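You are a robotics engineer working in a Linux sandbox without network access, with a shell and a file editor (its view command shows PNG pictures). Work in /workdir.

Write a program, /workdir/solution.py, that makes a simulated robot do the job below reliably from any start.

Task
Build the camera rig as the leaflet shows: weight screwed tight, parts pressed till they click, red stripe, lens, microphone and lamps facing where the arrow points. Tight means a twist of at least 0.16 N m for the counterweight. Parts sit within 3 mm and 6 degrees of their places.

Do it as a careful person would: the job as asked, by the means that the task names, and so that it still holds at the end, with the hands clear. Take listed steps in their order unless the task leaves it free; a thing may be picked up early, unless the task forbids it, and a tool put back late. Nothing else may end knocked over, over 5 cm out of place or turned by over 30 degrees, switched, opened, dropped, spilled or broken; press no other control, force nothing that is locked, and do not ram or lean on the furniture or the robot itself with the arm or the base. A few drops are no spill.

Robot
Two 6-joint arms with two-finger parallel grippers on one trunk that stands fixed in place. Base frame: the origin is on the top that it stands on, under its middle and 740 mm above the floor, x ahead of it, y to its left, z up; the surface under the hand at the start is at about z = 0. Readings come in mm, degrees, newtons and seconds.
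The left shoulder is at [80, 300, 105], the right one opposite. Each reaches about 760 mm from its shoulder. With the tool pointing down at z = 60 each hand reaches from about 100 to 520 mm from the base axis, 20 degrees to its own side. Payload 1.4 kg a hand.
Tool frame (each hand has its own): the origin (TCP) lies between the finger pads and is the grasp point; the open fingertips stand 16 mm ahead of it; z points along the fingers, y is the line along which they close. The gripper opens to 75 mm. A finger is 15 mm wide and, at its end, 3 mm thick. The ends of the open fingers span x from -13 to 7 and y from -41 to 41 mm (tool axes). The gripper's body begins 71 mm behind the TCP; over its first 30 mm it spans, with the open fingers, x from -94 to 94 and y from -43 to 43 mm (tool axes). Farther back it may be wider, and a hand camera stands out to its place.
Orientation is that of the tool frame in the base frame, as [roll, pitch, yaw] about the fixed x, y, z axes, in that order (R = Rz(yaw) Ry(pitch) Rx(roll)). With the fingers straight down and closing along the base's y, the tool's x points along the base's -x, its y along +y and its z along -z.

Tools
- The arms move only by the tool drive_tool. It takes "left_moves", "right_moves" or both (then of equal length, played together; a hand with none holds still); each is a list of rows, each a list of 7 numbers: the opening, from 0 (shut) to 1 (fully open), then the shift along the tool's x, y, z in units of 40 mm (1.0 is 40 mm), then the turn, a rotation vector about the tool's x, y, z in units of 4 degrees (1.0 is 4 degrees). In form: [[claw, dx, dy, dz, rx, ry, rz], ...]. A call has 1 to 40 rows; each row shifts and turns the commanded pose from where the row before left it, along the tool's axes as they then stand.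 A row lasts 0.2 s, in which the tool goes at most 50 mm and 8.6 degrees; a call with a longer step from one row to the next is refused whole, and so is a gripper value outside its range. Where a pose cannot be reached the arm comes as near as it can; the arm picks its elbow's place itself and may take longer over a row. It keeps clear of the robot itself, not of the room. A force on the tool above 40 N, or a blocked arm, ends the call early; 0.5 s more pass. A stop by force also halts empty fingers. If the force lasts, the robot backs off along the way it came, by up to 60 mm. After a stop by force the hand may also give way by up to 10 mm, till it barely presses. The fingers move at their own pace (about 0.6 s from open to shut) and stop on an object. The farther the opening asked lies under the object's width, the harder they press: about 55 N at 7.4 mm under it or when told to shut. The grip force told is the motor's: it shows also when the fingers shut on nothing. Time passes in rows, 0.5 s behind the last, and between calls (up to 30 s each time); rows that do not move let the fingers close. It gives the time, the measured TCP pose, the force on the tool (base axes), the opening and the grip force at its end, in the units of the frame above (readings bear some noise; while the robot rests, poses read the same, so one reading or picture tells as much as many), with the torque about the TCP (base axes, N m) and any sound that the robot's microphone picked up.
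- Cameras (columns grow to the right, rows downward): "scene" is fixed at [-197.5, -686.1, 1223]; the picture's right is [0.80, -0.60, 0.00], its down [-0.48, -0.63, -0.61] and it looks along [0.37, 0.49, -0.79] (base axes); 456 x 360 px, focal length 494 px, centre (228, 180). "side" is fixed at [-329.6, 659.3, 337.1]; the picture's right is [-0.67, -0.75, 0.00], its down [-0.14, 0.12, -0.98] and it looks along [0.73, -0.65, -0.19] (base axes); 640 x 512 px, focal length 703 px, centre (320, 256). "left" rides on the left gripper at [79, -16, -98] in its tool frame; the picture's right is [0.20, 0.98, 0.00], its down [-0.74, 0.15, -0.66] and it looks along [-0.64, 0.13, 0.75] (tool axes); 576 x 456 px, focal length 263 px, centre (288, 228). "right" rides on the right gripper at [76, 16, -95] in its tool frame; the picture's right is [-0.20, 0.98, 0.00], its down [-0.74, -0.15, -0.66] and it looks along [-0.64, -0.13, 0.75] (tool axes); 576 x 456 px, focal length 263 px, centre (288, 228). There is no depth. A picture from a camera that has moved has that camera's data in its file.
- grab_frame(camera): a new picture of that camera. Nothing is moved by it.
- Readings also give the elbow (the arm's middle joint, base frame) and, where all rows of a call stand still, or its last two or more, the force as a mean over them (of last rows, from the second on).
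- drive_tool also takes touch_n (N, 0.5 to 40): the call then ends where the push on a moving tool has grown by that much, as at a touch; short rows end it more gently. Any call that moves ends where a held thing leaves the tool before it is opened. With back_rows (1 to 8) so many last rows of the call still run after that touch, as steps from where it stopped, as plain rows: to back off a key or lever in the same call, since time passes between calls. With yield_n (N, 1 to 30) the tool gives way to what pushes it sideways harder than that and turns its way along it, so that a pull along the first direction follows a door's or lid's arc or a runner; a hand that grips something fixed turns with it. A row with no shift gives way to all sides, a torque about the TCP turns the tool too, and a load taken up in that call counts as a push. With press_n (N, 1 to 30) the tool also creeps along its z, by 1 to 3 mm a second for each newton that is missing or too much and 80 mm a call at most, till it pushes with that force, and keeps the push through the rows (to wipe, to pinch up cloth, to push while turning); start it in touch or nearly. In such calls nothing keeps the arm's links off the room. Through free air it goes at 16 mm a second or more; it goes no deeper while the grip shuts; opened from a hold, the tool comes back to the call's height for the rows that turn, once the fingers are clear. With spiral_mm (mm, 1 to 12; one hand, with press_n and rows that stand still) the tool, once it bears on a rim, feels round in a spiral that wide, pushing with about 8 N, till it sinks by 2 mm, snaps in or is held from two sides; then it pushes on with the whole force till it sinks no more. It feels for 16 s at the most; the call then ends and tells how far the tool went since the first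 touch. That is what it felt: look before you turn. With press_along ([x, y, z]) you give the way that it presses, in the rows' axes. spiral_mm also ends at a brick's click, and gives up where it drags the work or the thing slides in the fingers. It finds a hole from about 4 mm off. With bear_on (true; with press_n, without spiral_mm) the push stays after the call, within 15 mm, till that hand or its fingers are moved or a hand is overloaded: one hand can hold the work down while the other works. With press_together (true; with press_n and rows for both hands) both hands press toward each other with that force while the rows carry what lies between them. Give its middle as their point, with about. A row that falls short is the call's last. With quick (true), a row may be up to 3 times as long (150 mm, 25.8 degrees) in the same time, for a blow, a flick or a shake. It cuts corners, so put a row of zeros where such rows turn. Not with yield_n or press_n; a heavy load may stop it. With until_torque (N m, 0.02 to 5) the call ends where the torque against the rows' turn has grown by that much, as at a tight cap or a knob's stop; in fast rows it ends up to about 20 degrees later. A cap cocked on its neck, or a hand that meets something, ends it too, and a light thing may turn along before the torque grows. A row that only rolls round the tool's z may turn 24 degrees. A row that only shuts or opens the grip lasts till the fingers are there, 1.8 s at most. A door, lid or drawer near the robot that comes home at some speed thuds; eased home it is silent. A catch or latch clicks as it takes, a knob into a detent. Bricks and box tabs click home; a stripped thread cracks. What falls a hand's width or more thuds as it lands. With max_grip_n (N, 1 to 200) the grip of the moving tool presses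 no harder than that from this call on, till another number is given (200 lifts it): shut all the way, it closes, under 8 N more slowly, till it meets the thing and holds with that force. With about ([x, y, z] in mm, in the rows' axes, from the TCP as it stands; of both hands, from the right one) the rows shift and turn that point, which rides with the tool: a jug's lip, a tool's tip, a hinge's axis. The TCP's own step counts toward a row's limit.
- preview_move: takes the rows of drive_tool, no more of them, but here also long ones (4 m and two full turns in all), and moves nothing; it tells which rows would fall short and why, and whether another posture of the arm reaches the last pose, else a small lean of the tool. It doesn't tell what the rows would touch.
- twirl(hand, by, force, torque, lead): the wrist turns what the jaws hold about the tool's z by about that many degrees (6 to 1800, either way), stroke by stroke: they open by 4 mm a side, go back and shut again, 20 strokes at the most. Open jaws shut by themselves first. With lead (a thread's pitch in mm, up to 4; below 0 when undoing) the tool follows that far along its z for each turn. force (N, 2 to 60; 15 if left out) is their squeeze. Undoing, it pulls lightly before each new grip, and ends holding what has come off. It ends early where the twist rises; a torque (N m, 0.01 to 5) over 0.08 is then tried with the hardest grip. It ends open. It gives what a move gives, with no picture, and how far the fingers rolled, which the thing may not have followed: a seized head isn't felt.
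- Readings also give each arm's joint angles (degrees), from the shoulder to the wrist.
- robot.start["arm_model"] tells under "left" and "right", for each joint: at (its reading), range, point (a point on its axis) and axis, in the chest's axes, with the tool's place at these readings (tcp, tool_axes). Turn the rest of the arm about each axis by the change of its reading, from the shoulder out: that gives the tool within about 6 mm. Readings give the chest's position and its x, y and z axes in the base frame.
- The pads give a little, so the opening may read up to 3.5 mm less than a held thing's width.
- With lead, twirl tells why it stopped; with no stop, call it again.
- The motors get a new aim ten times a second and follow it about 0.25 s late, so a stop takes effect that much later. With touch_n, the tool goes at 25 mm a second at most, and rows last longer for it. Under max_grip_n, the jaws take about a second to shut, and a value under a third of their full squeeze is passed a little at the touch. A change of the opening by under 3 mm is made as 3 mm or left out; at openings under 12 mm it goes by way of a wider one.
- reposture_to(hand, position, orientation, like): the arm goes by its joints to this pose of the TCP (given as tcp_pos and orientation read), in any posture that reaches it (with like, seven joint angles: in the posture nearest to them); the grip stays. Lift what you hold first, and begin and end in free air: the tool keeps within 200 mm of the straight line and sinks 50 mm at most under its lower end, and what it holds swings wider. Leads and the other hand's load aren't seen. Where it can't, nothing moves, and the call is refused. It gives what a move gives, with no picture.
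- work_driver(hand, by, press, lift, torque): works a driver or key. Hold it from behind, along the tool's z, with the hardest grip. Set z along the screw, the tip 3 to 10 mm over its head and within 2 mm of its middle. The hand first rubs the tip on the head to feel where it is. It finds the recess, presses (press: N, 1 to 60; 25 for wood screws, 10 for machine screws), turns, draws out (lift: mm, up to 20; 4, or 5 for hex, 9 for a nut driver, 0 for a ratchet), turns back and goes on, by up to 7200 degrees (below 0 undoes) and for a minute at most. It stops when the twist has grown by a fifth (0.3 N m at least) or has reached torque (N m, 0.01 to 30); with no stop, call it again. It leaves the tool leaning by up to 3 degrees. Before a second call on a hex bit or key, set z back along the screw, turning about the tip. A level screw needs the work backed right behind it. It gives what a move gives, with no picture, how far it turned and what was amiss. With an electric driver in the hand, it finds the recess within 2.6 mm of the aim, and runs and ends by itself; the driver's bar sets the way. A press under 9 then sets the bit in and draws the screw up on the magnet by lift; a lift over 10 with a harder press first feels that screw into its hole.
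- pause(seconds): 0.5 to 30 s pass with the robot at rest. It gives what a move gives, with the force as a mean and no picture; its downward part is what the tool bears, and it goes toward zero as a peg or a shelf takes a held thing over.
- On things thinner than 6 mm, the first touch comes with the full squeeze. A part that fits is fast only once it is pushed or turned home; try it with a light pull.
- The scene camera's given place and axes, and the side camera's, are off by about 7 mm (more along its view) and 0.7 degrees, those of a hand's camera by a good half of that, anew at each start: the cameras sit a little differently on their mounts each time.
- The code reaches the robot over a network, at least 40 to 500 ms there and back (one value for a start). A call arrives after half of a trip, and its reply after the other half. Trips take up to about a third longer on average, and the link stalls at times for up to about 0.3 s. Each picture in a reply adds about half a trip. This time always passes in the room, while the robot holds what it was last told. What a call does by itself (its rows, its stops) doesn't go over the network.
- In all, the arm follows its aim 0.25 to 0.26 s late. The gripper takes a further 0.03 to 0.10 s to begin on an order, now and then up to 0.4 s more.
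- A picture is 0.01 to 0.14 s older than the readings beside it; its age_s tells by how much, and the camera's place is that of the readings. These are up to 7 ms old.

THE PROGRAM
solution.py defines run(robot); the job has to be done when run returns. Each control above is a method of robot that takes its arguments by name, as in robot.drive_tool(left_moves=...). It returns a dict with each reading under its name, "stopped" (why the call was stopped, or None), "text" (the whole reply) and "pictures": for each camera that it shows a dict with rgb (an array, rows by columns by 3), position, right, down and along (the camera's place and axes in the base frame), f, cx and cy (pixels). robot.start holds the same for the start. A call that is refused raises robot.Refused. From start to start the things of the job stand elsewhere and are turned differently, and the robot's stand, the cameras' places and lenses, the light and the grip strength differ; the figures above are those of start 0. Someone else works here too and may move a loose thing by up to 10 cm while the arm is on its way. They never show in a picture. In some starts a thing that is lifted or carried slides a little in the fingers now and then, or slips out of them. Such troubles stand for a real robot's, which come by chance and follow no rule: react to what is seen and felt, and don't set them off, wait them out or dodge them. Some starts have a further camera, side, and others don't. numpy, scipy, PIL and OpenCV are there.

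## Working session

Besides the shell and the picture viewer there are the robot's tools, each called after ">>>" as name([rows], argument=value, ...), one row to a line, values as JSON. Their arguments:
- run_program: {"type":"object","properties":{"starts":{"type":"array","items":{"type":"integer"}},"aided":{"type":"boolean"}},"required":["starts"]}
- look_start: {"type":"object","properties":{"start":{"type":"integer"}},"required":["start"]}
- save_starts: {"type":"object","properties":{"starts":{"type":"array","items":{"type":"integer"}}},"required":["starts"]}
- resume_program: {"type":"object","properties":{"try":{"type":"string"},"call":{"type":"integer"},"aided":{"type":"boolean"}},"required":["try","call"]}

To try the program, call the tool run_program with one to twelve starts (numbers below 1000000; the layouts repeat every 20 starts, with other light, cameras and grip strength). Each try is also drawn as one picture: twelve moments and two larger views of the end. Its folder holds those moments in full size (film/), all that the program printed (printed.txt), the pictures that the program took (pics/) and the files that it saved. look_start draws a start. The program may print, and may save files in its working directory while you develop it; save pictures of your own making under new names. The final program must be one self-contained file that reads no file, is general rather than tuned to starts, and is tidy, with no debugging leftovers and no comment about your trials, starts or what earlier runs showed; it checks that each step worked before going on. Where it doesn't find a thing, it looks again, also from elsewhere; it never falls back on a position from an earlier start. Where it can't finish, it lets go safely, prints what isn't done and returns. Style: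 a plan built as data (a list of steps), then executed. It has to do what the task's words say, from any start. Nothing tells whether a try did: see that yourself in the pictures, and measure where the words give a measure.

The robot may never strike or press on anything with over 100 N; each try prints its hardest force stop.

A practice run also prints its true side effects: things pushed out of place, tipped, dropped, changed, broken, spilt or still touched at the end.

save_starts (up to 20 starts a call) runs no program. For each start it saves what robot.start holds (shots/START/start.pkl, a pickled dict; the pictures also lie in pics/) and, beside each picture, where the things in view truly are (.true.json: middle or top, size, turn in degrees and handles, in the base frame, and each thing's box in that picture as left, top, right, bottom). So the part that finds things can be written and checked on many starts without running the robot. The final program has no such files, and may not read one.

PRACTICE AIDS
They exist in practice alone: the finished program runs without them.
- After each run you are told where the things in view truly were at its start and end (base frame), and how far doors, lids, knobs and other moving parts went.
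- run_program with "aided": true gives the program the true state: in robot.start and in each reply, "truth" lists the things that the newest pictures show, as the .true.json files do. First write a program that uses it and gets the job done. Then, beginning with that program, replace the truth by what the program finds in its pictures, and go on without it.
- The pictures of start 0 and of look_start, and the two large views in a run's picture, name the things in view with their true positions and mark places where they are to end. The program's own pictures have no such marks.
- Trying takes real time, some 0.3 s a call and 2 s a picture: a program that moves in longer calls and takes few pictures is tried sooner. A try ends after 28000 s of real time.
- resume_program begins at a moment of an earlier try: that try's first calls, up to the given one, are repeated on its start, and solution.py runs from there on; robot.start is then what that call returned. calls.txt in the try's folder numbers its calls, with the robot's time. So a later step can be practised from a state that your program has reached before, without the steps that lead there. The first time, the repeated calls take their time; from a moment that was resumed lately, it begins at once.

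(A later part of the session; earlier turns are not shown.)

```bash
cd /workdir; cp -r src src_v5; cat src/a_geometry.py src/b_shapes.py src/c_parts.py
```

```text
import copy
import itertools

import cv2
import numpy as np
from scipy import ndimage
from scipy.spatial.transform import Rotation

# ---------------------------------------------------------------- geometry

EX, EY, EZ = np.eye(3)


def unit(v):
    v = np.asarray(v, float)
    return v / np.maximum(np.linalg.norm(v, axis=-1, keepdims=True), 1e-12)


def norm(v):
    return float(np.linalg.norm(v))


def cross(a, b):
    a, b = np.asarray(a), np.asarray(b)
    return np.stack([a[..., 1] * b[..., 2] - a[..., 2] * b[..., 1],
                     a[..., 2] * b[..., 0] - a[..., 0] * b[..., 2],
                     a[..., 0] * b[..., 1] - a[..., 1] * b[..., 0]], -1)


def exp_rot(w):
    """Rotation matrix of a rotation vector (radians)."""
    return cv2.Rodrigues(np.asarray(w, float))[0]


def log_rot(R):
    """Rotation vector (radians) of a rotation matrix."""
    return Rotation.from_matrix(R).as_rotvec()


def rot(axis, degrees):
    return exp_rot(unit(axis) * np.radians(degrees))


def angle_between(a, b):
    return float(np.degrees(np.arccos(np.clip(unit(a) @ unit(b), -1, 1))))


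def turn_between(a, b):
    """The least rotation that takes direction a to direction b."""
    axis = cross(unit(a), unit(b))
    return rot(axis, angle_between(a, b)) if norm(axis) > 1e-9 else np.eye(3)


def pose(p=(0, 0, 0), R=None):
    T = np.eye(4)
    T[:3, 3] = p
    if R is not None:
        T[:3, :3] = R
    return T


def inv(T):
    return pose(-T[:3, :3].T @ T[:3, 3], T[:3, :3].T)


def apply(T, points):
    return np.asarray(points, float) @ T[:3, :3].T + T[:3, 3]


def shifted(T, by):
    return pose(T[:3, 3] + by, T[:3, :3])


def turned(T, R, about):
    """The pose T after the rotation R about a point, both in the outer frame."""
    return pose(about + R @ (T[:3, 3] - about), R @ T[:3, :3])


def nudged(T, step):
    """The pose T after a small shift and turn (6 numbers) in its own axes."""
    return T @ pose(step[:3], exp_rot(step[3:]))


def difference(A, B):
    """The step that nudges pose A to pose B."""
    D = inv(A) @ B
    return np.r_[D[:3, 3], log_rot(D[:3, :3])]


def gap(A, B):
    """Distance (mm) and angle (degrees) between two poses."""
    d = difference(A, B)
    return norm(d[:3]), float(np.degrees(norm(d[3:])))


def between(A, B, share):
    return nudged(A, difference(A, B) * share)


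def adjoint(T):
    """Maps a step in the axes of T to the same step in the outer frame."""
    R, (x, y, z) = T[:3, :3], T[:3, 3]
    A = np.zeros((6, 6))
    A[:3, :3] = A[3:, 3:] = R
    A[:3, 3:] = np.array([[0, -z, y], [z, 0, -x], [-y, x, 0]]) @ R
    return A


def spread(mm, degrees):
    """Six standard deviations of a pose, from those of its place and of its turn."""
    return np.r_[np.broadcast_to(mm, 3), np.radians(np.broadcast_to(degrees, 3))]


def freedom(T, frame, deviations):
    """The covariance of a step of the pose T, from deviations along and about the axes of another frame."""
    A = adjoint(inv(T) @ frame)
    return A @ np.diag(np.square(deviations)) @ A.T


def carried(T, balls):
    """Balls (x, y, z, radius) as they lie at each of the poses T."""
    moved = np.empty(T.shape[:-2] + balls.shape, np.float32)
    moved[..., :3] = balls[:, :3] @ np.swapaxes(T[..., :3, :3], -1, -2) + T[..., None, :3, 3]
    moved[..., 3] = balls[:, 3]
    return moved


def apart(first, second):
    """The least gap between two sets of balls, or between each pair of many."""
    a, b = np.float32(first), np.float32(second)
    squares = ((a[..., :3] ** 2).sum(-1)[..., None] + (b[..., :3] ** 2).sum(-1)[..., None, :]
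               - 2 * a[..., :3] @ np.swapaxes(b[..., :3], -1, -2))
    return (np.sqrt(np.maximum(squares, 0)) - a[..., 3:] - b[..., None, :, 3]).min((-1, -2))


# ---------------------------------------------------------------- shapes

COLOURS = {
    'other': (170, 145, 110), 'white': (205, 200, 192), 'black': (45, 45, 45),
    'steel': (165, 162, 158), 'blue': (25, 60, 115), 'red': (175, 40, 32),
    'orange': (180, 112, 48), 'brown': (125, 85, 48), 'foam': (88, 88, 88),
    'panel': (150, 140, 118), 'mirror': (55, 55, 55), 'hand': (45, 45, 45),
    'plastic': (170, 168, 168), 'cloth': (100, 80, 80), 'print': (205, 200, 192),
}
STUFF = {name: i for i, name in enumerate(COLOURS)}
PALETTE = np.array(list(COLOURS.values()), np.float32)
TELLING = [STUFF[name] for name in ('black', 'white', 'blue', 'foam', 'orange', 'print', 'cloth')]
FAMILY = np.array([{'orange': 1, 'brown': 1, 'blue': 2}.get(name, 0) for name in STUFF])
DIRECTIONS = np.array([(np.sqrt(1 - z * z) * np.cos(2.4 * k), np.sqrt(1 - z * z) * np.sin(2.4 * k), z)
                       for k, z in enumerate(np.linspace(-0.997, 0.997, 300))])


class Solid:
    """A convex solid through rings of corners, swollen by a rounding radius."""

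    def __init__(self, rings, stuff, rounding=0.0):
        self.corners = np.concatenate(rings).astype(float)
        self.stuff, self.rounding = STUFF[stuff], rounding
        n, m = len(rings[0]), len(rings)
        faces = [list(range(n)), list(range((m - 1) * n, m * n))]
        faces += [[k * n + i, k * n + (i + 1) % n, (k + 1) * n + (i + 1) % n, (k + 1) * n + i]
                  for k in range(m - 1) for i in range(n)]
        middle, planes, sides = self.corners.mean(0), [], {}
        for f, face in enumerate(faces):
            ring = self.corners[face]
            normal = unit(cross(ring, np.roll(ring, -1, 0)).sum(0))
            normal *= np.sign(normal @ (ring.mean(0) - middle))
            planes.append([*normal, (ring @ normal).max() + rounding])
            for a, b in zip(face, np.roll(face, -1)):
                sides.setdefault((min(a, b), max(a, b)), []).append(f)
        self.faces, self.planes = faces, np.array(planes)
        self.edges = np.array([[*ends, *pair] for ends, pair in sides.items()])

    def moved(self, T):
        solid, normals = copy.copy(self), self.planes[:, :3] @ T[:3, :3].T
        solid.corners, solid.planes = apply(T, self.corners), np.c_[normals, self.planes[:, 3] + normals @ T[:3, 3]]
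        return solid

    def swollen(self, face, normal):
        """The corners of a face, moved out to the rounded surface."""
        ring = self.corners[face]
        return ring + self.rounding * (normal + 0.7 * np.sign(np.round(ring - ring.mean(0), 6)))


def box(x, y, z, stuff, rounding=0.0):
    """A box between the given limits; a single number is a width about zero."""
    (x0, x1), (y0, y1), (z0, z1) = [
        np.add((-s / 2, s / 2) if np.isscalar(s) else s, (rounding, -rounding)) for s in (x, y, z)]
    return Solid([[(x0, y0, h), (x1, y0, h), (x1, y1, h), (x0, y1, h)] for h in (z0, z1)],
                 stuff, rounding)


def lathe(profile, stuff, at=(0, 0), axis='z', sides=24):
    """A round solid about z or y from (place along the axis, radius) pairs."""
    t = np.arange(sides) * 2 * np.pi / sides
    grow = 1 / np.cos(np.pi / sides) ** 0.67
    rings = [np.c_[at[0] + grow * r * np.cos(t), at[1] + grow * r * np.sin(t), np.full(sides, s)]
             for s, r in profile]
    return Solid([r[:, [0, 2, 1]] if axis == 'y' else r for r in rings], stuff)


def peg(x, y, z, width, depth, chamfer=1.5):
    """A steel peg between two heights: its sides mirror the dark ground, its cap is bright."""
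    rings = [[(x + sx * (width / 2 - c), y + sy * (depth / 2 - c), z[1] - chamfer + c)
              for sx, sy in ((-1, -1), (1, -1), (1, 1), (-1, 1))] for c in (0, chamfer)]
    return [box((x - width / 2, x + width / 2), (y - depth / 2, y + depth / 2),
                (z[0], z[1] - chamfer), 'mirror'), Solid(rings, 'steel')]


class Shape:
    """A rigid set of solids, with sample points along their edges."""

    def __init__(self, solids, spacing=3.0):
        self.solids = solids
        self.planes = np.concatenate([s.planes for s in solids])
        self.first = np.cumsum([0] + [len(s.planes) for s in solids[:-1]])
        self.stuff = np.array([s.stuff for s in solids])
        self.corners = np.concatenate([s.corners for s in solids])
        self.lows = np.array([s.corners.min(0) - s.rounding for s in solids])
        self.highs = np.array([s.corners.max(0) + s.rounding for s in solids])
        self.low, self.high = self.lows.min(0), self.highs.max(0)
        self.middle, self.radius = (self.low + self.high) / 2, norm(self.high - self.low) / 2
        rows, offset = [], 0
        for k, s in enumerate(solids):
            for a, b, f, g in s.edges:
                length = norm(s.corners[b] - s.corners[a])
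                if length > 0.8:
                    count = max(1, int(length / spacing))
                    rows += [(a + offset, b + offset, (i + 0.5) / count, self.first[k] + f,
                              self.first[k] + g, k, s.rounding, length / count) for i in range(count)]
            offset += len(s.corners)
        rows = np.array(rows)
        self.ends, self.share = rows[:, :2].astype(int), rows[:, 2:3]
        a, b = self.corners[self.ends.T]
        self.points, self.tangents = a + (b - a) * self.share, unit(b - a)
        self.left, self.right = self.planes[rows[:, 3:5].astype(int).T, :3]
        self.owner, self.rounding, self.length = rows[:, 5].astype(int), rows[:, 6], rows[:, 7]
        self.sharp = (self.left * self.right).sum(1) < 0.5
        self.rims = self.points + self.rounding[:, None] * unit(self.left + self.right)

    def entries(self, origin, rays):
        """How far along each ray it enters each solid (inf where it misses)."""
        slope = rays.astype(np.float32) @ self.planes[:, :3].T.astype(np.float32)
        slope[slope == 0] = 1e-9
        t = (self.planes[:, 3] - self.planes[:, :3] @ origin).astype(np.float32) / slope
        enter = np.maximum.reduceat(np.where(slope < 0, t, -np.inf), self.first, 1)
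        leave = np.minimum.reduceat(np.where(slope > 0, t, np.inf), self.first, 1)
        return np.where((enter < leave) & (enter > 0), enter, np.inf)

    def clearance(self, points):
        """A lower bound of each point's distance from the shape (negative inside)."""
        height = points @ self.planes[:, :3].T - self.planes[:, 3]
        beyond = np.maximum(self.lows - points[:, None], points[:, None] - self.highs).max(2)
        return np.maximum(np.maximum.reduceat(height, self.first, 1), beyond).min(1)


class Skin:
    """Even sample points on a shape's surface, with the area each shows to each direction.

    For each direction there is also a halo of points just outside the silhouette."""

    def __init__(self, shape, count=160):
        chance = np.random.default_rng(0)
        points, normals, stuff = [], [], []
        density = 15 * count / shape.radius ** 2 / 6
        for solid in shape.solids:
            for plane, face in zip(solid.planes, solid.faces):
                ring = solid.swollen(face, plane[:3])
                for a, b in zip(ring[1:], ring[2:]):
                    many = chance.poisson(density * norm(cross(a - ring[0], b - ring[0])) / 2)
                    points += list(chance.dirichlet((1, 1, 1), many) @ np.array([ring[0], a, b]))
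                    normals += [plane[:3]] * many
                    stuff += [solid.stuff] * many
        points, normals, stuff = np.array(points), np.array(normals), np.array(stuff)
        outer = shape.clearance(points + 0.1 * normals) > 0
        points, normals, stuff = points[outer], normals[outer], stuff[outer]
        features = np.c_[points, 0.2 * shape.radius * normals, 0.3 * shape.radius * stuff]
        features[stuff == STUFF['red'], :3] *= 2.5
        chosen, distance, nearest = [0], np.full(len(points), np.inf), np.zeros(len(points), int)
        for k in range(count):
            new = np.linalg.norm(features - features[chosen[-1]], axis=1)
            nearest[new < distance], distance = k, np.minimum(new, distance)
            chosen.append(distance.argmax())
        chosen, area = chosen[:-1], np.bincount(nearest, minlength=count) / density
        self.points = np.array([points[nearest == k].mean(0) for k in range(count)])
        self.normals, self.stuff = normals[chosen], stuff[chosen]
        self.areas = np.zeros((len(DIRECTIONS), count), np.float32)
        for row, direction in zip(self.areas, DIRECTIONS):
            eye = shape.middle + 1e4 * direction
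            open_to_view = shape.entries(eye, points[chosen] - eye).min(1) > 1 - 1e-4
            row[:] = area * np.maximum(self.normals @ direction, 0) * open_to_view
        self.halos = np.array([halo(shape, direction) for direction in DIRECTIONS], np.float32)
        self.main = np.bincount(self.stuff, self.areas.sum(0) * np.isin(self.stuff, TELLING)).argmax()


def halo(shape, direction, count=48):
    rim = np.flatnonzero((shape.left @ direction > 0) != (shape.right @ direction > 0))
    across = cross(shape.tangents[rim], direction)
    length = np.linalg.norm(across, axis=1) * shape.length[rim]
    across = unit(across * (across * (shape.left + shape.right)[rim]).sum(1)[:, None])
    offset = np.array([2, 4, 7])[np.arange(len(rim)) % 3] * np.sqrt(shape.radius / 50) + shape.rounding[rim]
    points, eye = shape.points[rim] + offset[:, None] * across, shape.middle + 1e4 * direction
    total = np.cumsum(length * np.isinf(shape.entries(eye, points - eye)).all(1))
    return points[np.searchsorted(total, (np.arange(count) + 0.5) / count * total[-1])]


# ---------------------------------------------------------------- the things on the table

BOARD_TOP = 10.0
SLOTS = ((0, -25, 4), (0, 25, 4))


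class Grip:
    """A way to pinch a part: the pads' middle, the axis they close along and the width there.

    shallow lists how far the pads may stay back. step is the angle between the tilts that are tried."""

    def __init__(self, point, axis, width, cost=0.0, shallow=(0, 4, 8), step=15):
        self.point, self.axis, self.width = np.array(point, float), axis, width
        self.cost, self.shallow, self.step = cost, shallow, step

    def opening(self, room):
        """How far to open the fingers, given the room that the narrowest opening would leave outside them."""
        return min(self.width + np.clip(room + 4, 8, 24), FULL_OPENING)

    def poses(self):
        """Tool poses in the part's frame, all round the closing axis, each with its cost."""
        for tilt, flip, back in itertools.product(np.arange(-180, 180, self.step), (1, -1), self.shallow):
            z, y = rot(self.axis, tilt) @ -EZ, flip * self.axis
            yield (pose(self.point - back * z, np.c_[cross(y, z), y, z]),
                   self.cost + 0.08 * back + 0.5 * (min(abs(tilt), 90) / 60) ** 2)


class Part:
    """A kind of thing, in its own frame: x is its width, -y its front, z = 0 its underside."""

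    def __init__(self, solids, grips=(), turns=1, crown=None, guards=None):
        """turns is its symmetry about z, and crown the place on its top where it may be pressed.

        guards stand for a roughly known thing when keeping clear of it."""
        self.shape, self.crown = Shape(solids), crown
        self.symmetries = np.array([pose(R=rot(EZ, 360 * k / turns)) for k in range(turns)])
        self.exact = guards is None
        self.boxes = guards or [(pose(), s.corners.min(0), s.corners.max(0), s.rounding) for s in solids]
        self.skin = Skin(self.shape)
        points = np.r_[self.skin.points, self.shape.rims[::8], self.shape.corners[::1 + len(self.shape.corners) // 60]]
        self.balls = np.pad(np.maximum(points, (-np.inf, -np.inf, 0)), ((0, 0), (0, 1)))
        grasps = [(grip, T, cost) for grip in grips for T, cost in grip.poses() if self.admits(grip, T, -T[:3, 2])]
        self.rises = np.array([self.admits(grip, T, EZ) for grip, T, _ in grasps])
        self.grips = [grip for grip, _, _ in grasps]
        self.grasps = np.array([T for _, T, _ in grasps])
        self.costs = np.array([cost for _, _, cost in grasps])

    def admits(self, grip, T, way):
        """Whether the hand can come to this grasp from a direction and shut without meeting the part elsewhere."""
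        for opening, back in ((grip.width + 5, 0), *((grip.opening(room), back) for room in (0, 20) for back in (15, 35))):
            balls = carried(shifted(T, back * way), hand_balls(opening))
            if (self.shape.clearance(balls[:, :3]) - balls[:, 3]).min() < 1.5:
                return False
        return True

    def stray(self, A, B):
        """How far any point of the part lies apart at two poses, leaving its symmetry aside."""
        points = carried(B @ self.symmetries, self.balls)[..., :3]
        return np.linalg.norm(points - apply(A, self.balls[:, :3]), axis=2).max(1).min()

    def settled(self, T):
        """The pose in which the part comes to rest when it is let go at T, a little askew."""
        points, up = apply(T, self.balls[:, :3]), max(np.r_[T[:3, :3].T, -T[:3, :3].T], key=lambda axis: axis[2])
        return turned(T, turn_between(up, EZ), points[points[:, 2].argmin()])

    def with_grasp(self, hold, grip):
        """This part with one more grasp, listed last."""
        part = copy.copy(self)
        part.grips, part.grasps = self.grips + [grip], np.r_[self.grasps, [hold]]
        part.rises, part.costs = np.r_[self.rises, self.admits(grip, hold, EZ)], np.r_[self.costs, 0]
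        return part

    def room_beside(self, hold, grip):
        """For each grasp, the gap between that hand and another one that has the part at a pose."""
        other, room = carried(hold, hand_balls(grip.opening(6))), np.full(len(self.grasps), -1.0)
        for own in dict.fromkeys(self.grips):
            index = np.flatnonzero([own is each for each in self.grips] & (self.grasps[:, :3, 2] @ hold[:3, 2] < 0.3))
            room[index] = apart(carried(self.grasps[index], hand_balls(own.opening(6))), other)
        return np.minimum(room, 15)


def tub(length, height, cloth):
    """A tub with a heap of cloth in it, which has a colour but no edges to go by."""
    bends = [(np.sign(np.cos(t)), np.sign(np.sin(t)), t) for t in np.radians(np.arange(12) * 30 + 15)]
    rings = [[(sx * (length / 2 - 20) + r * np.cos(t), sy * 63 + r * np.sin(t), z) for sx, sy, t in bends]
             for r, z in ((16, 0), (20.7, height))]
    heap = box(120, 100, (height - 2, height + 1), cloth)
    heap.edges = heap.edges[:0]
    guards = [(pose(), (-x, -y, 0), (x, y, z), 4) for x, y, z in
              ((length / 2 - 1, 70, height), (length / 2 - 13, 82, height), (length / 2 - 45, 60, 2 * height - 22))]
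    return Part([Solid(rings, 'plastic'), heap], turns=2, guards=guards)


def leaflet():
    face = Solid([[(x, 0, 0), (x, 150, 265), (x, 153, 263), (x, 4, 0)] for x in (-210, 210)], 'print')
    return Part([face], guards=[(pose(R=rot(EX, -29.5)), (-210, 0, 0), (210, 60, 305), 8)])


def make_parts():
    arrow = [[(0, -76.6, z), (16.3, -55.5, z), (-16.3, -55.5, z)] for z in (16.8, 17.2)]
    channels = [box(sorted((side * x0, side * x1)), (-12.3, y), (40.3, 87.8), 'black')
                for side in (-1, 1) for x0, x1, y in ((31.8, 35, -3.8), (27, 31.8, -9.5))]
    stand = [box(80, 84, (0, 4), 'brown'), box(80, (-42, -27.3), (4, 16), 'brown'),
             box(80, (27.3, 42), (4, 16), 'brown'), box(80, 45.4, (4, 16), 'brown')]
    return {
        'board': Part([box(799, 299, (0, BOARD_TOP), 'white', 2)], turns=2),
        'foot': Part([box(149.6, 179.6, (-1, 17), 'black', 3.6), *peg(0, -15, (17, 35.3), 14, 14),
                      lathe([(17, 4.3), (30, 4.3), (31, 3.3)], 'steel', (0, 62), sides=12), Solid(arrow, 'red')]),
        'weight': Part([lathe([(0, 23), (1, 24), (30, 24), (32, 22)], 'steel'),
                        lathe([(8.2, 24.2), (24, 24.2)], 'black')],
                       [Grip((0, 0, 20), EY, 48, shallow=(0, 6))], turns=24),
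        'column': Part([box(25.3, 25.3, (0, 99.4), 'blue', 1), *peg(0, 0, (99.4, 109.7), 16, 16)],
                       [Grip((0, 0, 78), EY, 26, shallow=(0, 7))], turns=4, crown=(0, 0, 109.7)),
        'rail': Part([box(280, 30, (-0.3, 16.1), 'black', 2.4), *peg(0, 0, (16.1, 24.5), 21.5, 15.8),
                      *peg(115, 0, (16.1, 27.8), 12, 12), *peg(-115, 0, (16.1, 27.8), 12, 12),
                      box(278.6, (-15.2, -14.8), (5.8, 10.2), 'red')],
                     [Grip((0, 0, 17), EY, 30, shallow=(1.5, 4, 7))], crown=(0, 0, 24.5)),
        'camera': Part([box(100, (-20.3, 19.5), (0, 65.4), 'black', 4.5), *peg(0, -0.4, (65.4, 73.5), 12, 12),
                        lathe([(65.4, 7.8), (70.2, 7.8)], 'mirror', (35.4, 1.6), sides=16),
                        lathe([(70.2, 7.8), (71.2, 6.8)], 'steel', (35.4, 1.6), sides=16),
                        lathe([(65.4, 3.9), (68.4, 3.9)], 'red', (-36, -4.5), sides=12),
                        lathe([(-20.3, 24.7), (-58, 24.7)], 'black', (8.2, 34.4), 'y'),
                        lathe([(-54, 25), (-51.4, 25)], 'red', (8.2, 34.4), 'y')],
                       [Grip((-33, 0, 50), EY, 40, shallow=(0, 8)), Grip((8.2, -38, 38), EX, 50, 0.5, shallow=(0,))],
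                       crown=(0, -0.4, 73.5)),
        'microphone': Part([box(21.4, 29, (0, 19), 'red', 1),
                            lathe([(-44.3, 10.7), (-37.4, 14.8), (-3.3, 14.8)], 'foam', (0, 29.8), 'y', 16),
                            lathe([(-3.3, 10.4), (31.4, 10.4)], 'black', (0, 29.8), 'y', 16)],
                           [Grip((0, -12, 30), EX, 30, shallow=(0, 6)), Grip((0, 10, 26), EX, 21, shallow=(0, 6))],
                           crown=(0, 6, 40.2)),
        'lamp': Part([box(27.5, 27.5, (0, 40.3), 'black', 1.5), box(69.8, (-3.8, 11.9), (40.3, 96), 'black', 1.8),
                      box(58.6, (-4.2, -3.8), (44.3, 91.8), 'panel'), *channels,
                      box(70, (-12.3, -3.8), (40.3, 43.8), 'black')],
                     [Grip((0, 4, 84), EY, 16, shallow=(0, 6)), Grip((0, 0, 20), EX, 27.5, 0.3, shallow=(0, 6)),
                      Grip((0, 0, 20), EY, 27.5, 0.3, shallow=(0, 6)), Grip((0, 2, 72), EX, 70, 1.5, shallow=(0, 8))],
                     crown=(0, 4, 96)),
        'filter': Part([box(62, 4, (0, 54.4), 'orange'), box(23.4, 4, (54.4, 69.8), 'orange')],
                       [Grip((0, 0, 67), EY, 4, shallow=(0, 4), step=7.5), Grip((0, 0, 68), EX, 23.4, shallow=(4, 8), step=7.5),
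                        Grip((24, 0, 40), EY, 4, shallow=(0,), step=7.5), Grip((0, 0, 6), EY, 4, shallow=(0,)),
                        Grip((0, 0, 42), EX, 62, 0.5, shallow=(4,), step=7.5)], turns=2),
        'stand': Part(stand, turns=2),
        'leaflet': leaflet(),
        'laundry tub': tub(280, 70, 'orange'), 'towel tub': tub(220, 60, 'blue'), 'napkin tub': tub(280, 60, 'cloth'),
    }
```

```bash
cd /workdir; cat src/d_vision.py src/e_arm.py
```

```text
# ---------------------------------------------------------------- edges in pictures


def ramp(value, zero, one):
    """Runs from -1 through 0 at zero to +1 at one."""
    return np.clip((value - zero) / (one - zero), -1, 1)


def likeness(image):
    """For each stuff and pixel, from -25 (unlike) up: how much the pixel speaks for that stuff."""
    pixels = image[::4, ::4].reshape(-1, 3)
    pale = pixels[pixels[:, 2] >= np.percentile(pixels[:, 2], 88)]
    r, g, b = np.moveaxis(image / np.median(pale, 0).astype(np.float32), 2, 0)
    high, low = np.maximum(np.maximum(r, g), b), np.minimum(np.minimum(r, g), b)
    hue = (high - low) / (high + 0.1)
    grey = ramp(hue, 0.24, 0.16)
    dark = np.minimum(ramp(high, 0.47, 0.32), np.maximum(grey, ramp(high, 0.25, 0.15)))
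    red = np.minimum(ramp((r - g) / (r + 0.1), 0.18, 0.33), ramp((g - b) / (r + 0.1), 0.16, 0.1))
    warmth, yellow = (r - b) / (r + 0.1), ramp((g - b) / (r + 0.1), 0.08, 0.14)
    orange = np.minimum(ramp(warmth, 0.41, 0.48), yellow)
    brown = np.minimum(np.minimum(ramp(warmth, 0.32, 0.38), ramp(warmth, 0.6, 0.5)), yellow)
    white = np.minimum(ramp(high, 0.62, 0.75), ramp(hue, 0.17, 0.11))
    cloth = np.where((r > g) & (g > b), ramp(hue, 0.44, 0.52), ramp(hue, 0.14, 0.24))
    maps = {'white': white, 'black': dark, 'mirror': 0.3 * dark, 'red': 4 * cv2.dilate(np.maximum(red, -0.3), np.ones((3, 3))),
            'blue': ramp((b - r) / (b + 0.1), 0.15, 0.3), 'orange': orange, 'brown': brown,
            'foam': np.minimum(ramp(high, 0.62, 0.52), grey), 'panel': -0.15 - 0.45 * dark,
            'steel': 0.4 * grey - 0.2 * dark - 0.2, 'plastic': np.maximum(np.minimum(ramp(hue, 0.22, 0.15), ramp(high, 0.22, 0.3)), cloth),
            'cloth': cloth, 'print': np.where(high > 0.62, white, 0.3 * grey - 0.3)}
    return np.array([25 * maps.get(name, 0 * r) for name in STUFF]).astype(np.int8)


class View:
    """A picture with the estimated pose of its camera."""

    def __init__(self, picture):
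        self.rgb = np.asarray(picture['rgb'], np.uint8)
        self.image = cv2.GaussianBlur(self.rgb.astype(np.float32), (0, 0), 0.7)
        self.f = float(picture['f'])
        self.centre = np.array([picture['cx'], picture['cy']]) - 0.5
        axes = np.array([picture['right'], picture['down'], picture['along']], float).T
        self.T = pose(picture['position'], Rotation.from_matrix(axes).as_matrix())
        self.blind = np.zeros(self.rgb.shape[:2], bool)
        self.likeness = likeness(self.image)
        self.arm = self.reading = self.opening = self.robot = None

    def hide(self, pieces, balls, margin):
        """Marks as blind what convex pieces and balls cover, both given in the camera's frame."""
        h, w = self.blind.shape
        rays = unit(self.rays(np.mgrid[1.5:w:4, 1.5:h:4].T))
        along = rays @ balls[:, :3].T
        covered = (along > 0) & ((balls[:, :3] ** 2).sum(1) - along ** 2 < (balls[:, 3] + 6) ** 2)
        mask = cv2.resize(covered.any(2).astype(np.uint8), (w, h), interpolation=cv2.INTER_NEAREST)
        for piece in pieces:
            cv2.fillConvexPoly(mask, cv2.convexHull(self.project(piece).round().astype(np.int32)), 1)
        self.blind = cv2.dilate(mask, cv2.getStructuringElement(cv2.MORPH_ELLIPSE, (2 * margin + 1,) * 2)) > 0

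    def project(self, points):
        """Pixels of points given in the camera's frame."""
        return points[..., :2] / np.maximum(points[..., 2:], 1e-3) * self.f + self.centre

    def rays(self, pixels):
        return np.concatenate([(pixels - self.centre) / self.f, np.ones_like(pixels[..., :1])], -1)

    def sees(self, pixels, margin=3):
        h, w = self.blind.shape
        x, y = pixels[..., 0], pixels[..., 1]
        inside = (x > margin) & (x < w - 1 - margin) & (y > margin) & (y < h - 1 - margin)
        return inside & ~self.blind[np.clip(y, 0, h - 1).astype(int), np.clip(x, 0, w - 1).astype(int)]

    def sample(self, pixels, image=None):
        grid = pixels.astype(np.float32).reshape(len(pixels), -1, 2)
        values = cv2.remap(self.image if image is None else image, grid, None, cv2.INTER_LINEAR,
                           borderMode=cv2.BORDER_REPLICATE)
        return values.reshape(*pixels.shape[:-1], -1)


def cast(rays, scene, skip=None):
    """Depth and stuff first met by each ray; scene lists (shape, pose in the camera's frame).

    skip is (index in scene, solid for each ray): the solid that this ray passes through."""
    depth, stuff = np.full(len(rays), np.inf), np.zeros(len(rays), int)
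    directions = unit(rays)
    for k, (shape, T) in enumerate(scene):
        middle = apply(T, shape.middle)
        along = directions @ middle
        near = np.flatnonzero((middle @ middle - along ** 2 < shape.radius ** 2) & (along > -shape.radius))
        if not len(near):
            continue
        t = shape.entries(inv(T)[:3, 3], rays[near] @ T[:3, :3])
        if skip and skip[0] == k:
            own = np.flatnonzero(skip[1][near] >= 0)
            t[own, skip[1][near][own]] = np.inf
        first, t = t.argmin(1), t.min(1)
        closer = t < depth[near]
        depth[near[closer]], stuff[near[closer]] = t[closer], shape.stuff[first[closer]]
    return depth, stuff


# By how many pixels light and blur may swell or shrink a whole outline.
SWELL = 0.6


class Outline:
    """The edge points of one shape that a view should show, with the stuff on both sides."""

    def __init__(self, view, scene, k, creases=False, most=400):
        shape, T = scene[k]
        sight = shape.points - inv(T)[:3, 3]
        left, right = (shape.left * sight).sum(1) < 0, (shape.right * sight).sum(1) < 0
        rim = left != right
        index = np.flatnonzero(rim | (creases & left & right & shape.sharp))
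        pixels = view.project(apply(T, shape.points[index]))
        index = index[view.sees(pixels) & (apply(T, shape.points[index])[:, 2] > 20)]
        stride = int(np.ceil(max(len(index), 1) / most))
        index = index[::stride]
        rim, outward = rim[index], unit(shape.left[index] + shape.right[index])
        across = unit(cross(shape.tangents[index], sight[index]))
        across *= np.where((across * outward).sum(1) < 0, -1, 1)[:, None]
        points = shape.points[index] + shape.rounding[index, None] * np.where(rim[:, None], across, outward)
        seen = apply(T, points)
        pixels = view.project(seen)
        normals = unit((across @ T[:3, :3].T)[:, :2])
        length = np.linalg.norm(view.project(seen + shape.tangents[index] @ T[:3, :3].T) - pixels, axis=1)
        n, own = len(index), shape.owner[index]
        rays = view.rays(np.concatenate([pixels, pixels - 1.2 * normals, pixels + 1.5 * normals]))
        depth, stuff = cast(rays, scene, (k, np.r_[own, np.full(n, -1), np.where(rim, own, -1)]))
        depth, stuff = depth.reshape(3, n) - seen[:, 2], stuff.reshape(3, n)
        keep = (depth[0] > -0.7) & (depth[2] > -5) & view.sees(pixels)
        keep &= (stuff[1] == shape.stuff[own]) | (depth[1] > 5)
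        self.index, self.points, self.pixels = index[keep], points[keep], pixels[keep]
        self.normals, self.inner, self.outer = normals[keep], shape.stuff[own][keep], stuff[2][keep]
        self.weight = np.minimum(length * shape.length[index] * stride / 3, 1.5)[keep]
        self.contrast = PALETTE[self.outer] - PALETTE[self.inner]
        self.faint = np.linalg.norm(self.contrast, axis=1) < 30
        self.weight *= np.where(self.faint, 0.25, 1)

    def match(self, view, reach):
        """Finds the likely edges within reach (pixels) along each point's normal."""
        steps = np.arange(-reach - 2, reach + 2.01, 0.5)
        line = self.pixels[:, None] + steps[None, :, None] * self.normals[:, None]
        along = self.normals[:, None, ::-1] * [1, -1]
        colours = sum(view.sample(line + s * along) for s in (-1, 0, 1)) / 3
        slope = colours[:, 2:] - colours[:, :-2]
        size = np.maximum(np.linalg.norm(self.contrast, axis=1), 30)[:, None]
        rise = (slope * self.contrast[:, None]).sum(2) / size
        either = self.faint | (self.inner == STUFF['steel']) | (self.outer == STUFF['steel'])
        rise = np.where(self.faint[:, None], np.abs(slope.sum(2)) / 1.7, rise)
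        full = np.where(either, 0.08, 0.13)[:, None] * size + 4
        tint = self.contrast - self.contrast.mean(1, keepdims=True)
        tinted = np.linalg.norm(tint, axis=1) > 0.6 * np.maximum(size[:, 0], 70)
        rise[tinted], full[tinted] = (slope * unit(tint)[:, None]).sum(2)[tinted], 7
        before, peak, after = rise[:, :-2], rise[:, 1:-1], rise[:, 2:]
        crest = (peak > before) & (peak >= after) & (peak > 0.25 * full + 1) & view.sees(line[:, 2:-2], 1)
        quality = np.where(crest, np.minimum(peak / full, 1) * (0.4 + 0.6 * peak / (rise.max(1)[:, None] + 1e-3)), 0)
        place = steps[2:-2] + 0.25 * (before - after) / np.minimum(before - 2 * peak + after, -1e-6)
        best = np.argsort(-quality, 1)[:, :4]
        self.quality = np.take_along_axis(quality, best, 1)
        self.offsets = np.where(self.quality > 0, np.take_along_axis(place, best, 1), 0)

    def slopes(self, view, T):
        """How far each point moves along its normal (pixels) for a step of the shape at pose T."""
        seen = apply(T, self.points)
        z = seen[:, 2:]
        pull = np.c_[self.normals, -(self.normals * seen[:, :2] / z).sum(1)] * view.f / z @ T[:3, :3]
        return np.c_[pull, cross(self.points, pull)]

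    def doubt(self, view, T, cov):
        """The outline's standard deviation in pixels, given that of the pose."""
        J = self.slopes(view, T)
        return float(np.sqrt(np.average(((J @ cov) * J).sum(1), weights=self.weight)))

    def residuals(self, view, T, blur):
        """Each point's distance from its edge (pixels), and how far that edge is believed."""
        moved = ((view.project(apply(T, self.points)) - self.pixels) * self.normals).sum(1)
        errors = self.offsets - moved[:, None]
        belief = self.quality / (1 + (errors / blur) ** 2 / 3) ** 3
        total = belief.sum(1)
        return (belief * errors).sum(1) / (total + 1e-9), np.minimum(total, 1)

    def evidence(self, view, T, blur, radius):
        """Information matrix and pull on the pose. However many edges, they only tell so much."""
        residual, belief = self.residuals(view, T, blur)
        J, weight = self.slopes(view, T), self.weight * belief / blur ** 2
        swelling = weight @ J / (weight.sum() + SWELL ** -2)
        H = J.T @ (J * weight[:, None]) - np.outer(swelling, weight @ J)
        g = J.T @ (weight * residual) - swelling * (weight @ residual)
        floor = 0.3 * (blur / 0.7) ** 1.5 * max(1, norm(T[:3, 3]) / 300)
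        damping = np.linalg.inv(np.eye(6) + H * np.repeat([floor, floor / radius], 3) ** 2)
        return damping @ H, damping @ g

    def support(self, view, T):
        """The length of outline that should show clearly, and the share of it that does."""
        weight = self.weight * np.where(self.faint, 0.1, 1)
        belief = self.residuals(view, T, 1.6)[1]
        return float(weight.sum()), float(weight @ np.minimum(2 * belief, 1) / weight.sum())


# ---------------------------------------------------------------- the arms

JOINT_PLACES = np.array([(0, 0, 0), (20, 0, 0), (0, 0, 264.1), (0, 0, 252.2), (0, 0, 74.0), (0, 0, 0)])
JOINT_AXES = (2, 1, 1, 1, 0, 2)
JOINT_RANGES = np.array([(-110, 110), (-60, 116), (18, 159), (-72, 100), (-80, 80), (-116, 116)], float)
JOINT_STIFFNESS = np.array([300, 380, 330, 29, 20, 12], float)
WRIST_TO_TCP = np.array([44.0, 0, 166.3])
LINK_MASSES = ((1, 1.4, (0, 0, 132)), (2, 1.0, (0, 0, 126)), (3, 0.45, (-40, 0, 74)),
               (4, 0.4, (0, 0, 35)), (5, 0.7, (9, 0, 86)))
FULL_OPENING = 75.0
# A finger's cross-sections: z, lowest x, highest x, thickness.
FINGER = np.array([(15.5, -4, 7.5, 3), (0, -16, 9, 6), (-20, -33, 10, 12), (-38, -47, 11, 17), (-62, -64, 11, 23)])


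def link_frames(q):
    """The frames of the six links and of the tool at joint angles q, from the shoulder's base."""
    angles = np.radians(q)
    frames = np.empty(angles.shape[:-1] + (7, 4, 4))
    T = np.eye(4)
    for j, axis in enumerate(JOINT_AXES):
        step = np.tile(pose(JOINT_PLACES[j]), angles.shape[:-1] + (1, 1))
        a, b = (axis + 1) % 3, (axis + 2) % 3
        step[..., a, a] = step[..., b, b] = np.cos(angles[..., j])
        step[..., b, a] = np.sin(angles[..., j])
        step[..., a, b] = -step[..., b, a]
        frames[..., j, :, :] = T = T @ step
    frames[..., 6, :, :] = T @ pose(WRIST_TO_TCP)
    return frames


def solve_joints(T):
    """Joint angles for tool poses T. Out of reach, the elbow comes out straight."""
    shoulder, upper, fore, link = np.linalg.norm(JOINT_PLACES[1:5], axis=1)
    wrist = T[..., :3, 3] - T[..., :3, :3] @ WRIST_TO_TCP
    heading = np.arctan2(wrist[..., 1], wrist[..., 0])
    outward = np.stack([np.cos(heading), np.sin(heading), 0 * heading], -1)
    x, z = T[..., :3, 0], T[..., :3, 2]
    pitch = np.arctan2((z * outward).sum(-1), z[..., 2]) % (2 * np.pi)
    side = np.arcsin(np.clip((z * cross(outward, EZ)).sum(-1), -1, 1))
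    hinge = np.cos(pitch)[..., None] * outward - np.sin(pitch)[..., None] * EZ
    roll = np.arctan2((x * cross(z, hinge)).sum(-1), (x * hinge).sum(-1))
    r = (wrist * outward).sum(-1) - shoulder - link * np.sin(pitch)
    h = wrist[..., 2] - link * np.cos(pitch)
    elbow = np.arccos(np.clip((r * r + h * h - upper ** 2 - fore ** 2) / (2 * upper * fore), -1, 1))
    lean = np.arctan2(r, h) - np.arctan2(fore * np.sin(elbow), upper + fore * np.cos(elbow))
    return np.degrees(np.stack([heading, lean, elbow, pitch - lean - elbow, side, roll], -1))


def gravity_torques(frames):
    torques = np.zeros(frames.shape[:-3] + (6,))
    for link, mass, place in LINK_MASSES:
        middle = frames[..., link, :3, :] @ np.r_[place, 1]
        for j in range(link + 1):
            moment = cross(middle - frames[..., j, :3, 3], -9.81e-3 * mass * EZ)
            torques[..., j] += (moment * frames[..., j, :3, JOINT_AXES[j]]).sum(-1)
    return torques


def finger_outlines(opening):
    """Corners of convex pieces that cover the fingers and their slide, in the tool's frame."""
    pieces = [box((-92, 8), max(opening + 46, 70), (-72, -61), 'hand').corners,
              box((-92, 10), 90, (-110, -72), 'hand').corners]
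    for side in (-1, 1):
        rings = [[(x, side * (opening / 2 + y), z) for x in (x0, x1) for y in (0, thick)]
                 for z, x0, x1, thick in FINGER]
        pieces += [np.array(a + b) for a, b in zip(rings, rings[1:])]
    return pieces


def ball_row(start, end, radius, count):
    return np.c_[np.linspace(start, end, count), np.full(count, radius)]


def finger_balls(opening):
    """Balls (x, y, z, radius) that fill both fingers."""
    rows = []
    for z in (14, 9, 3, -4, -12, -21, -32, -44, -56):
        x0, x1, thick = [np.interp(-z, -FINGER[:, 0], column) for column in FINGER.T[1:]]
        radius = thick / 2
        for side in (-1, 1):
            y = side * (opening / 2 + radius)
            rows.append(ball_row((x0 + radius / 2, y, z), (x1 - radius / 2, y, z), radius,
                                 int((x1 - x0) / (radius + 6)) + 2))
    return np.concatenate(rows)


WRIST_BALLS = ball_row((-44, 0, -105), (-44, 0, -180), 35, 4)


def hand_balls(opening, cameras=np.array([(80, -16, -97), (80, 16, -97)])):
    """Balls that fill the gripper with its fingers and its camera, which is on one side or the other."""
    edge = max(32, opening / 2 + 10)
    return np.concatenate(
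        [finger_balls(opening), WRIST_BALLS, [(-80, 0, -95, 22)], np.c_[cameras + (9, 0, -9), np.full(len(cameras), 24)]]
        + [ball_row((-10, 0, -125), camera + (5, 0, -10), 11, 6) for camera in cameras]
        + [ball_row((-82, y, -70), (0, y, -70), 16, 5) for y in np.linspace(-edge, edge, 5)])


LINK_BALLS = ((1, ball_row((0, 0, 110), (0, 0, 264), 46, 4)), (2, ball_row((-45, 0, 10), (0, 0, 252), 40, 7)),
              (3, ball_row((-15, 0, 0), (-58, 0, 74), 42, 3)))


def tool_reading(reply, hand):
    R = Rotation.from_euler('xyz', reply[f'{hand}_orientation'], degrees=True).as_matrix()
    return pose(reply[f'{hand}_tcp_pos'], R)


class Arm:
    """One arm: its readings, and the estimate of how its true pose differs from them."""

    # The unknowns: joint offsets, sag and play under gravity, and small steps of
    # the base, of the camera's mount and of the tool (whatever else is left).
    OFFSET, SAG, PLAY, BASE, MOUNT, REST = (slice(6 * i, 6 * i + 6) for i in range(6))
    REST_SPREAD = spread(0.8, 0.2)
    SPREAD = np.r_[(1.5, 1.5, 1.5, 3.5, 3, 3), (0, 0.12, 0.12, 0.4, 0.4, 0.4), (0, 0.2, 0.2, 0.25, 0.25, 0.25),
                   spread(15, 0.5), spread(4, 0.5), REST_SPREAD]

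    def __init__(self, name, start):
        self.name = name
        self.side = 1 if name == 'left' else -1
        joints = np.array(start['arm_model'][name]['point']) + start['chest position']
        self.given_base = pose((*joints[0, :2], joints[1, 2]))
        self.errors = np.zeros(len(self.SPREAD))
        self.slots = self.grip = None
        self.reading = tool_reading(start, name)
        self.claw = self.opening = min(start[f'{name}_opening'], FULL_OPENING)
        self.given_mount = inv(self.reading) @ View(start['pictures'][name]).T

    def correct(self, step):
        self.errors += step

    @property
    def base(self):
        return nudged(self.given_base, self.errors[self.BASE])

    @property
    def mount(self):
        return nudged(self.given_mount, self.errors[self.MOUNT])

    def deflection(self, q):
        torques = gravity_torques(link_frames(q))
        return (self.errors[self.OFFSET] + self.errors[self.SAG] * torques
                + self.errors[self.PLAY] * np.tanh(torques / 0.08))

    def joints(self, reading=None):
        """The true joint angles at a reading of the tool's pose."""
        q = solve_joints(inv(self.given_base) @ (self.reading if reading is None else reading))
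        return q + self.deflection(q)

    def place(self, reading=None):
        """The tool's true pose."""
        return nudged(self.tool_at(self.joints(reading)), self.errors[self.REST])

    def tool_at(self, q):
        return self.base @ link_frames(q)[..., 6, :, :]

    def solve(self, T):
        return solve_joints(inv(self.base) @ T)

    def eased(self, T):
        """The tool poses T, leant outwards about the TCP as far as the wrist needs to reach them."""
        T = T.copy()
        for _ in range(3):
            q = self.solve(T)
            excess = np.clip(q[..., 3] - min(self.errors[self.OFFSET][3], 0) - JOINT_RANGES[3, 1] + 4, 0, 15)
            heading = np.radians(q[..., 0])
            axis = np.stack([np.sin(heading), -np.cos(heading), 0 * heading], -1)
            lean = Rotation.from_rotvec((0.7 * np.radians(excess)[..., None] * axis).reshape(-1, 3))
            T[..., :3, :3] = lean.as_matrix().reshape(T[..., :3, :3].shape) @ T[..., :3, :3]
        return T

    def readings_at(self, true, margin=-np.inf):
        """What the tool's pose reads at true joint angles, which are kept within a margin of their limits."""
        q = true
        for _ in range(3):
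            q = true - self.deflection(q)
        return self.given_base @ link_frames(np.clip(q, *(JOINT_RANGES + (margin, -margin)).T))[..., 6, :, :]

    def readings_for(self, T):
        """What the tool's pose reads when it truly is at T."""
        return self.readings_at(self.solve(T @ inv(nudged(np.eye(4), self.errors[self.REST]))))

    def margin(self, q):
        """Degrees to the nearest joint limit, both as read and as it truly is."""
        offset = self.errors[self.OFFSET]
        low, high = JOINT_RANGES[:, 0] + np.maximum(offset, 0), JOINT_RANGES[:, 1] + np.minimum(offset, 0)
        return np.minimum(q - low, high - q).min(-1)

    def jacobian(self, size):
        """The tool's step for a step of each unknown."""
        frames = link_frames(self.joints())
        back = inv(frames[6])
        turns = np.radians([adjoint(back @ frames[j])[:, 3 + axis] for j, axis in enumerate(JOINT_AXES)]).T
        torques = gravity_torques(frames)
        J = np.zeros((6, size))
        J[:, self.slots] = np.hstack([turns, turns * torques, turns * np.tanh(torques / 0.08),
                                      adjoint(back), np.zeros((6, 6)), np.eye(6)])
        return J

    def lead(self, force, point):
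        """The pose to aim at, so that the soft joints put a force (N) on a point that does not give way."""
        q = solve_joints(inv(self.given_base) @ self.reading)
        frames = self.base @ link_frames(self.joints())
        torques = [cross(point - frames[j, :3, 3], force) @ frames[j, :3, axis] / 1000 for j, axis in enumerate(JOINT_AXES)]
        return self.given_base @ link_frames(q + np.degrees(torques / JOINT_STIFFNESS))[6]

    def link_balls(self, q):
        """Balls that fill the links at joint angles q, in the base frame."""
        frames = self.base @ link_frames(q)
        return np.concatenate([carried(frames[..., link, :, :], balls) for link, balls in LINK_BALLS], -2)

    def hand_balls(self, opening):
        return hand_balls(opening, self.mount[None, :3, 3])

    def balls(self):
        """Balls that fill the whole arm as it stands."""
        return np.concatenate([self.link_balls(self.joints()), carried(self.place(), self.hand_balls(self.opening))])
```

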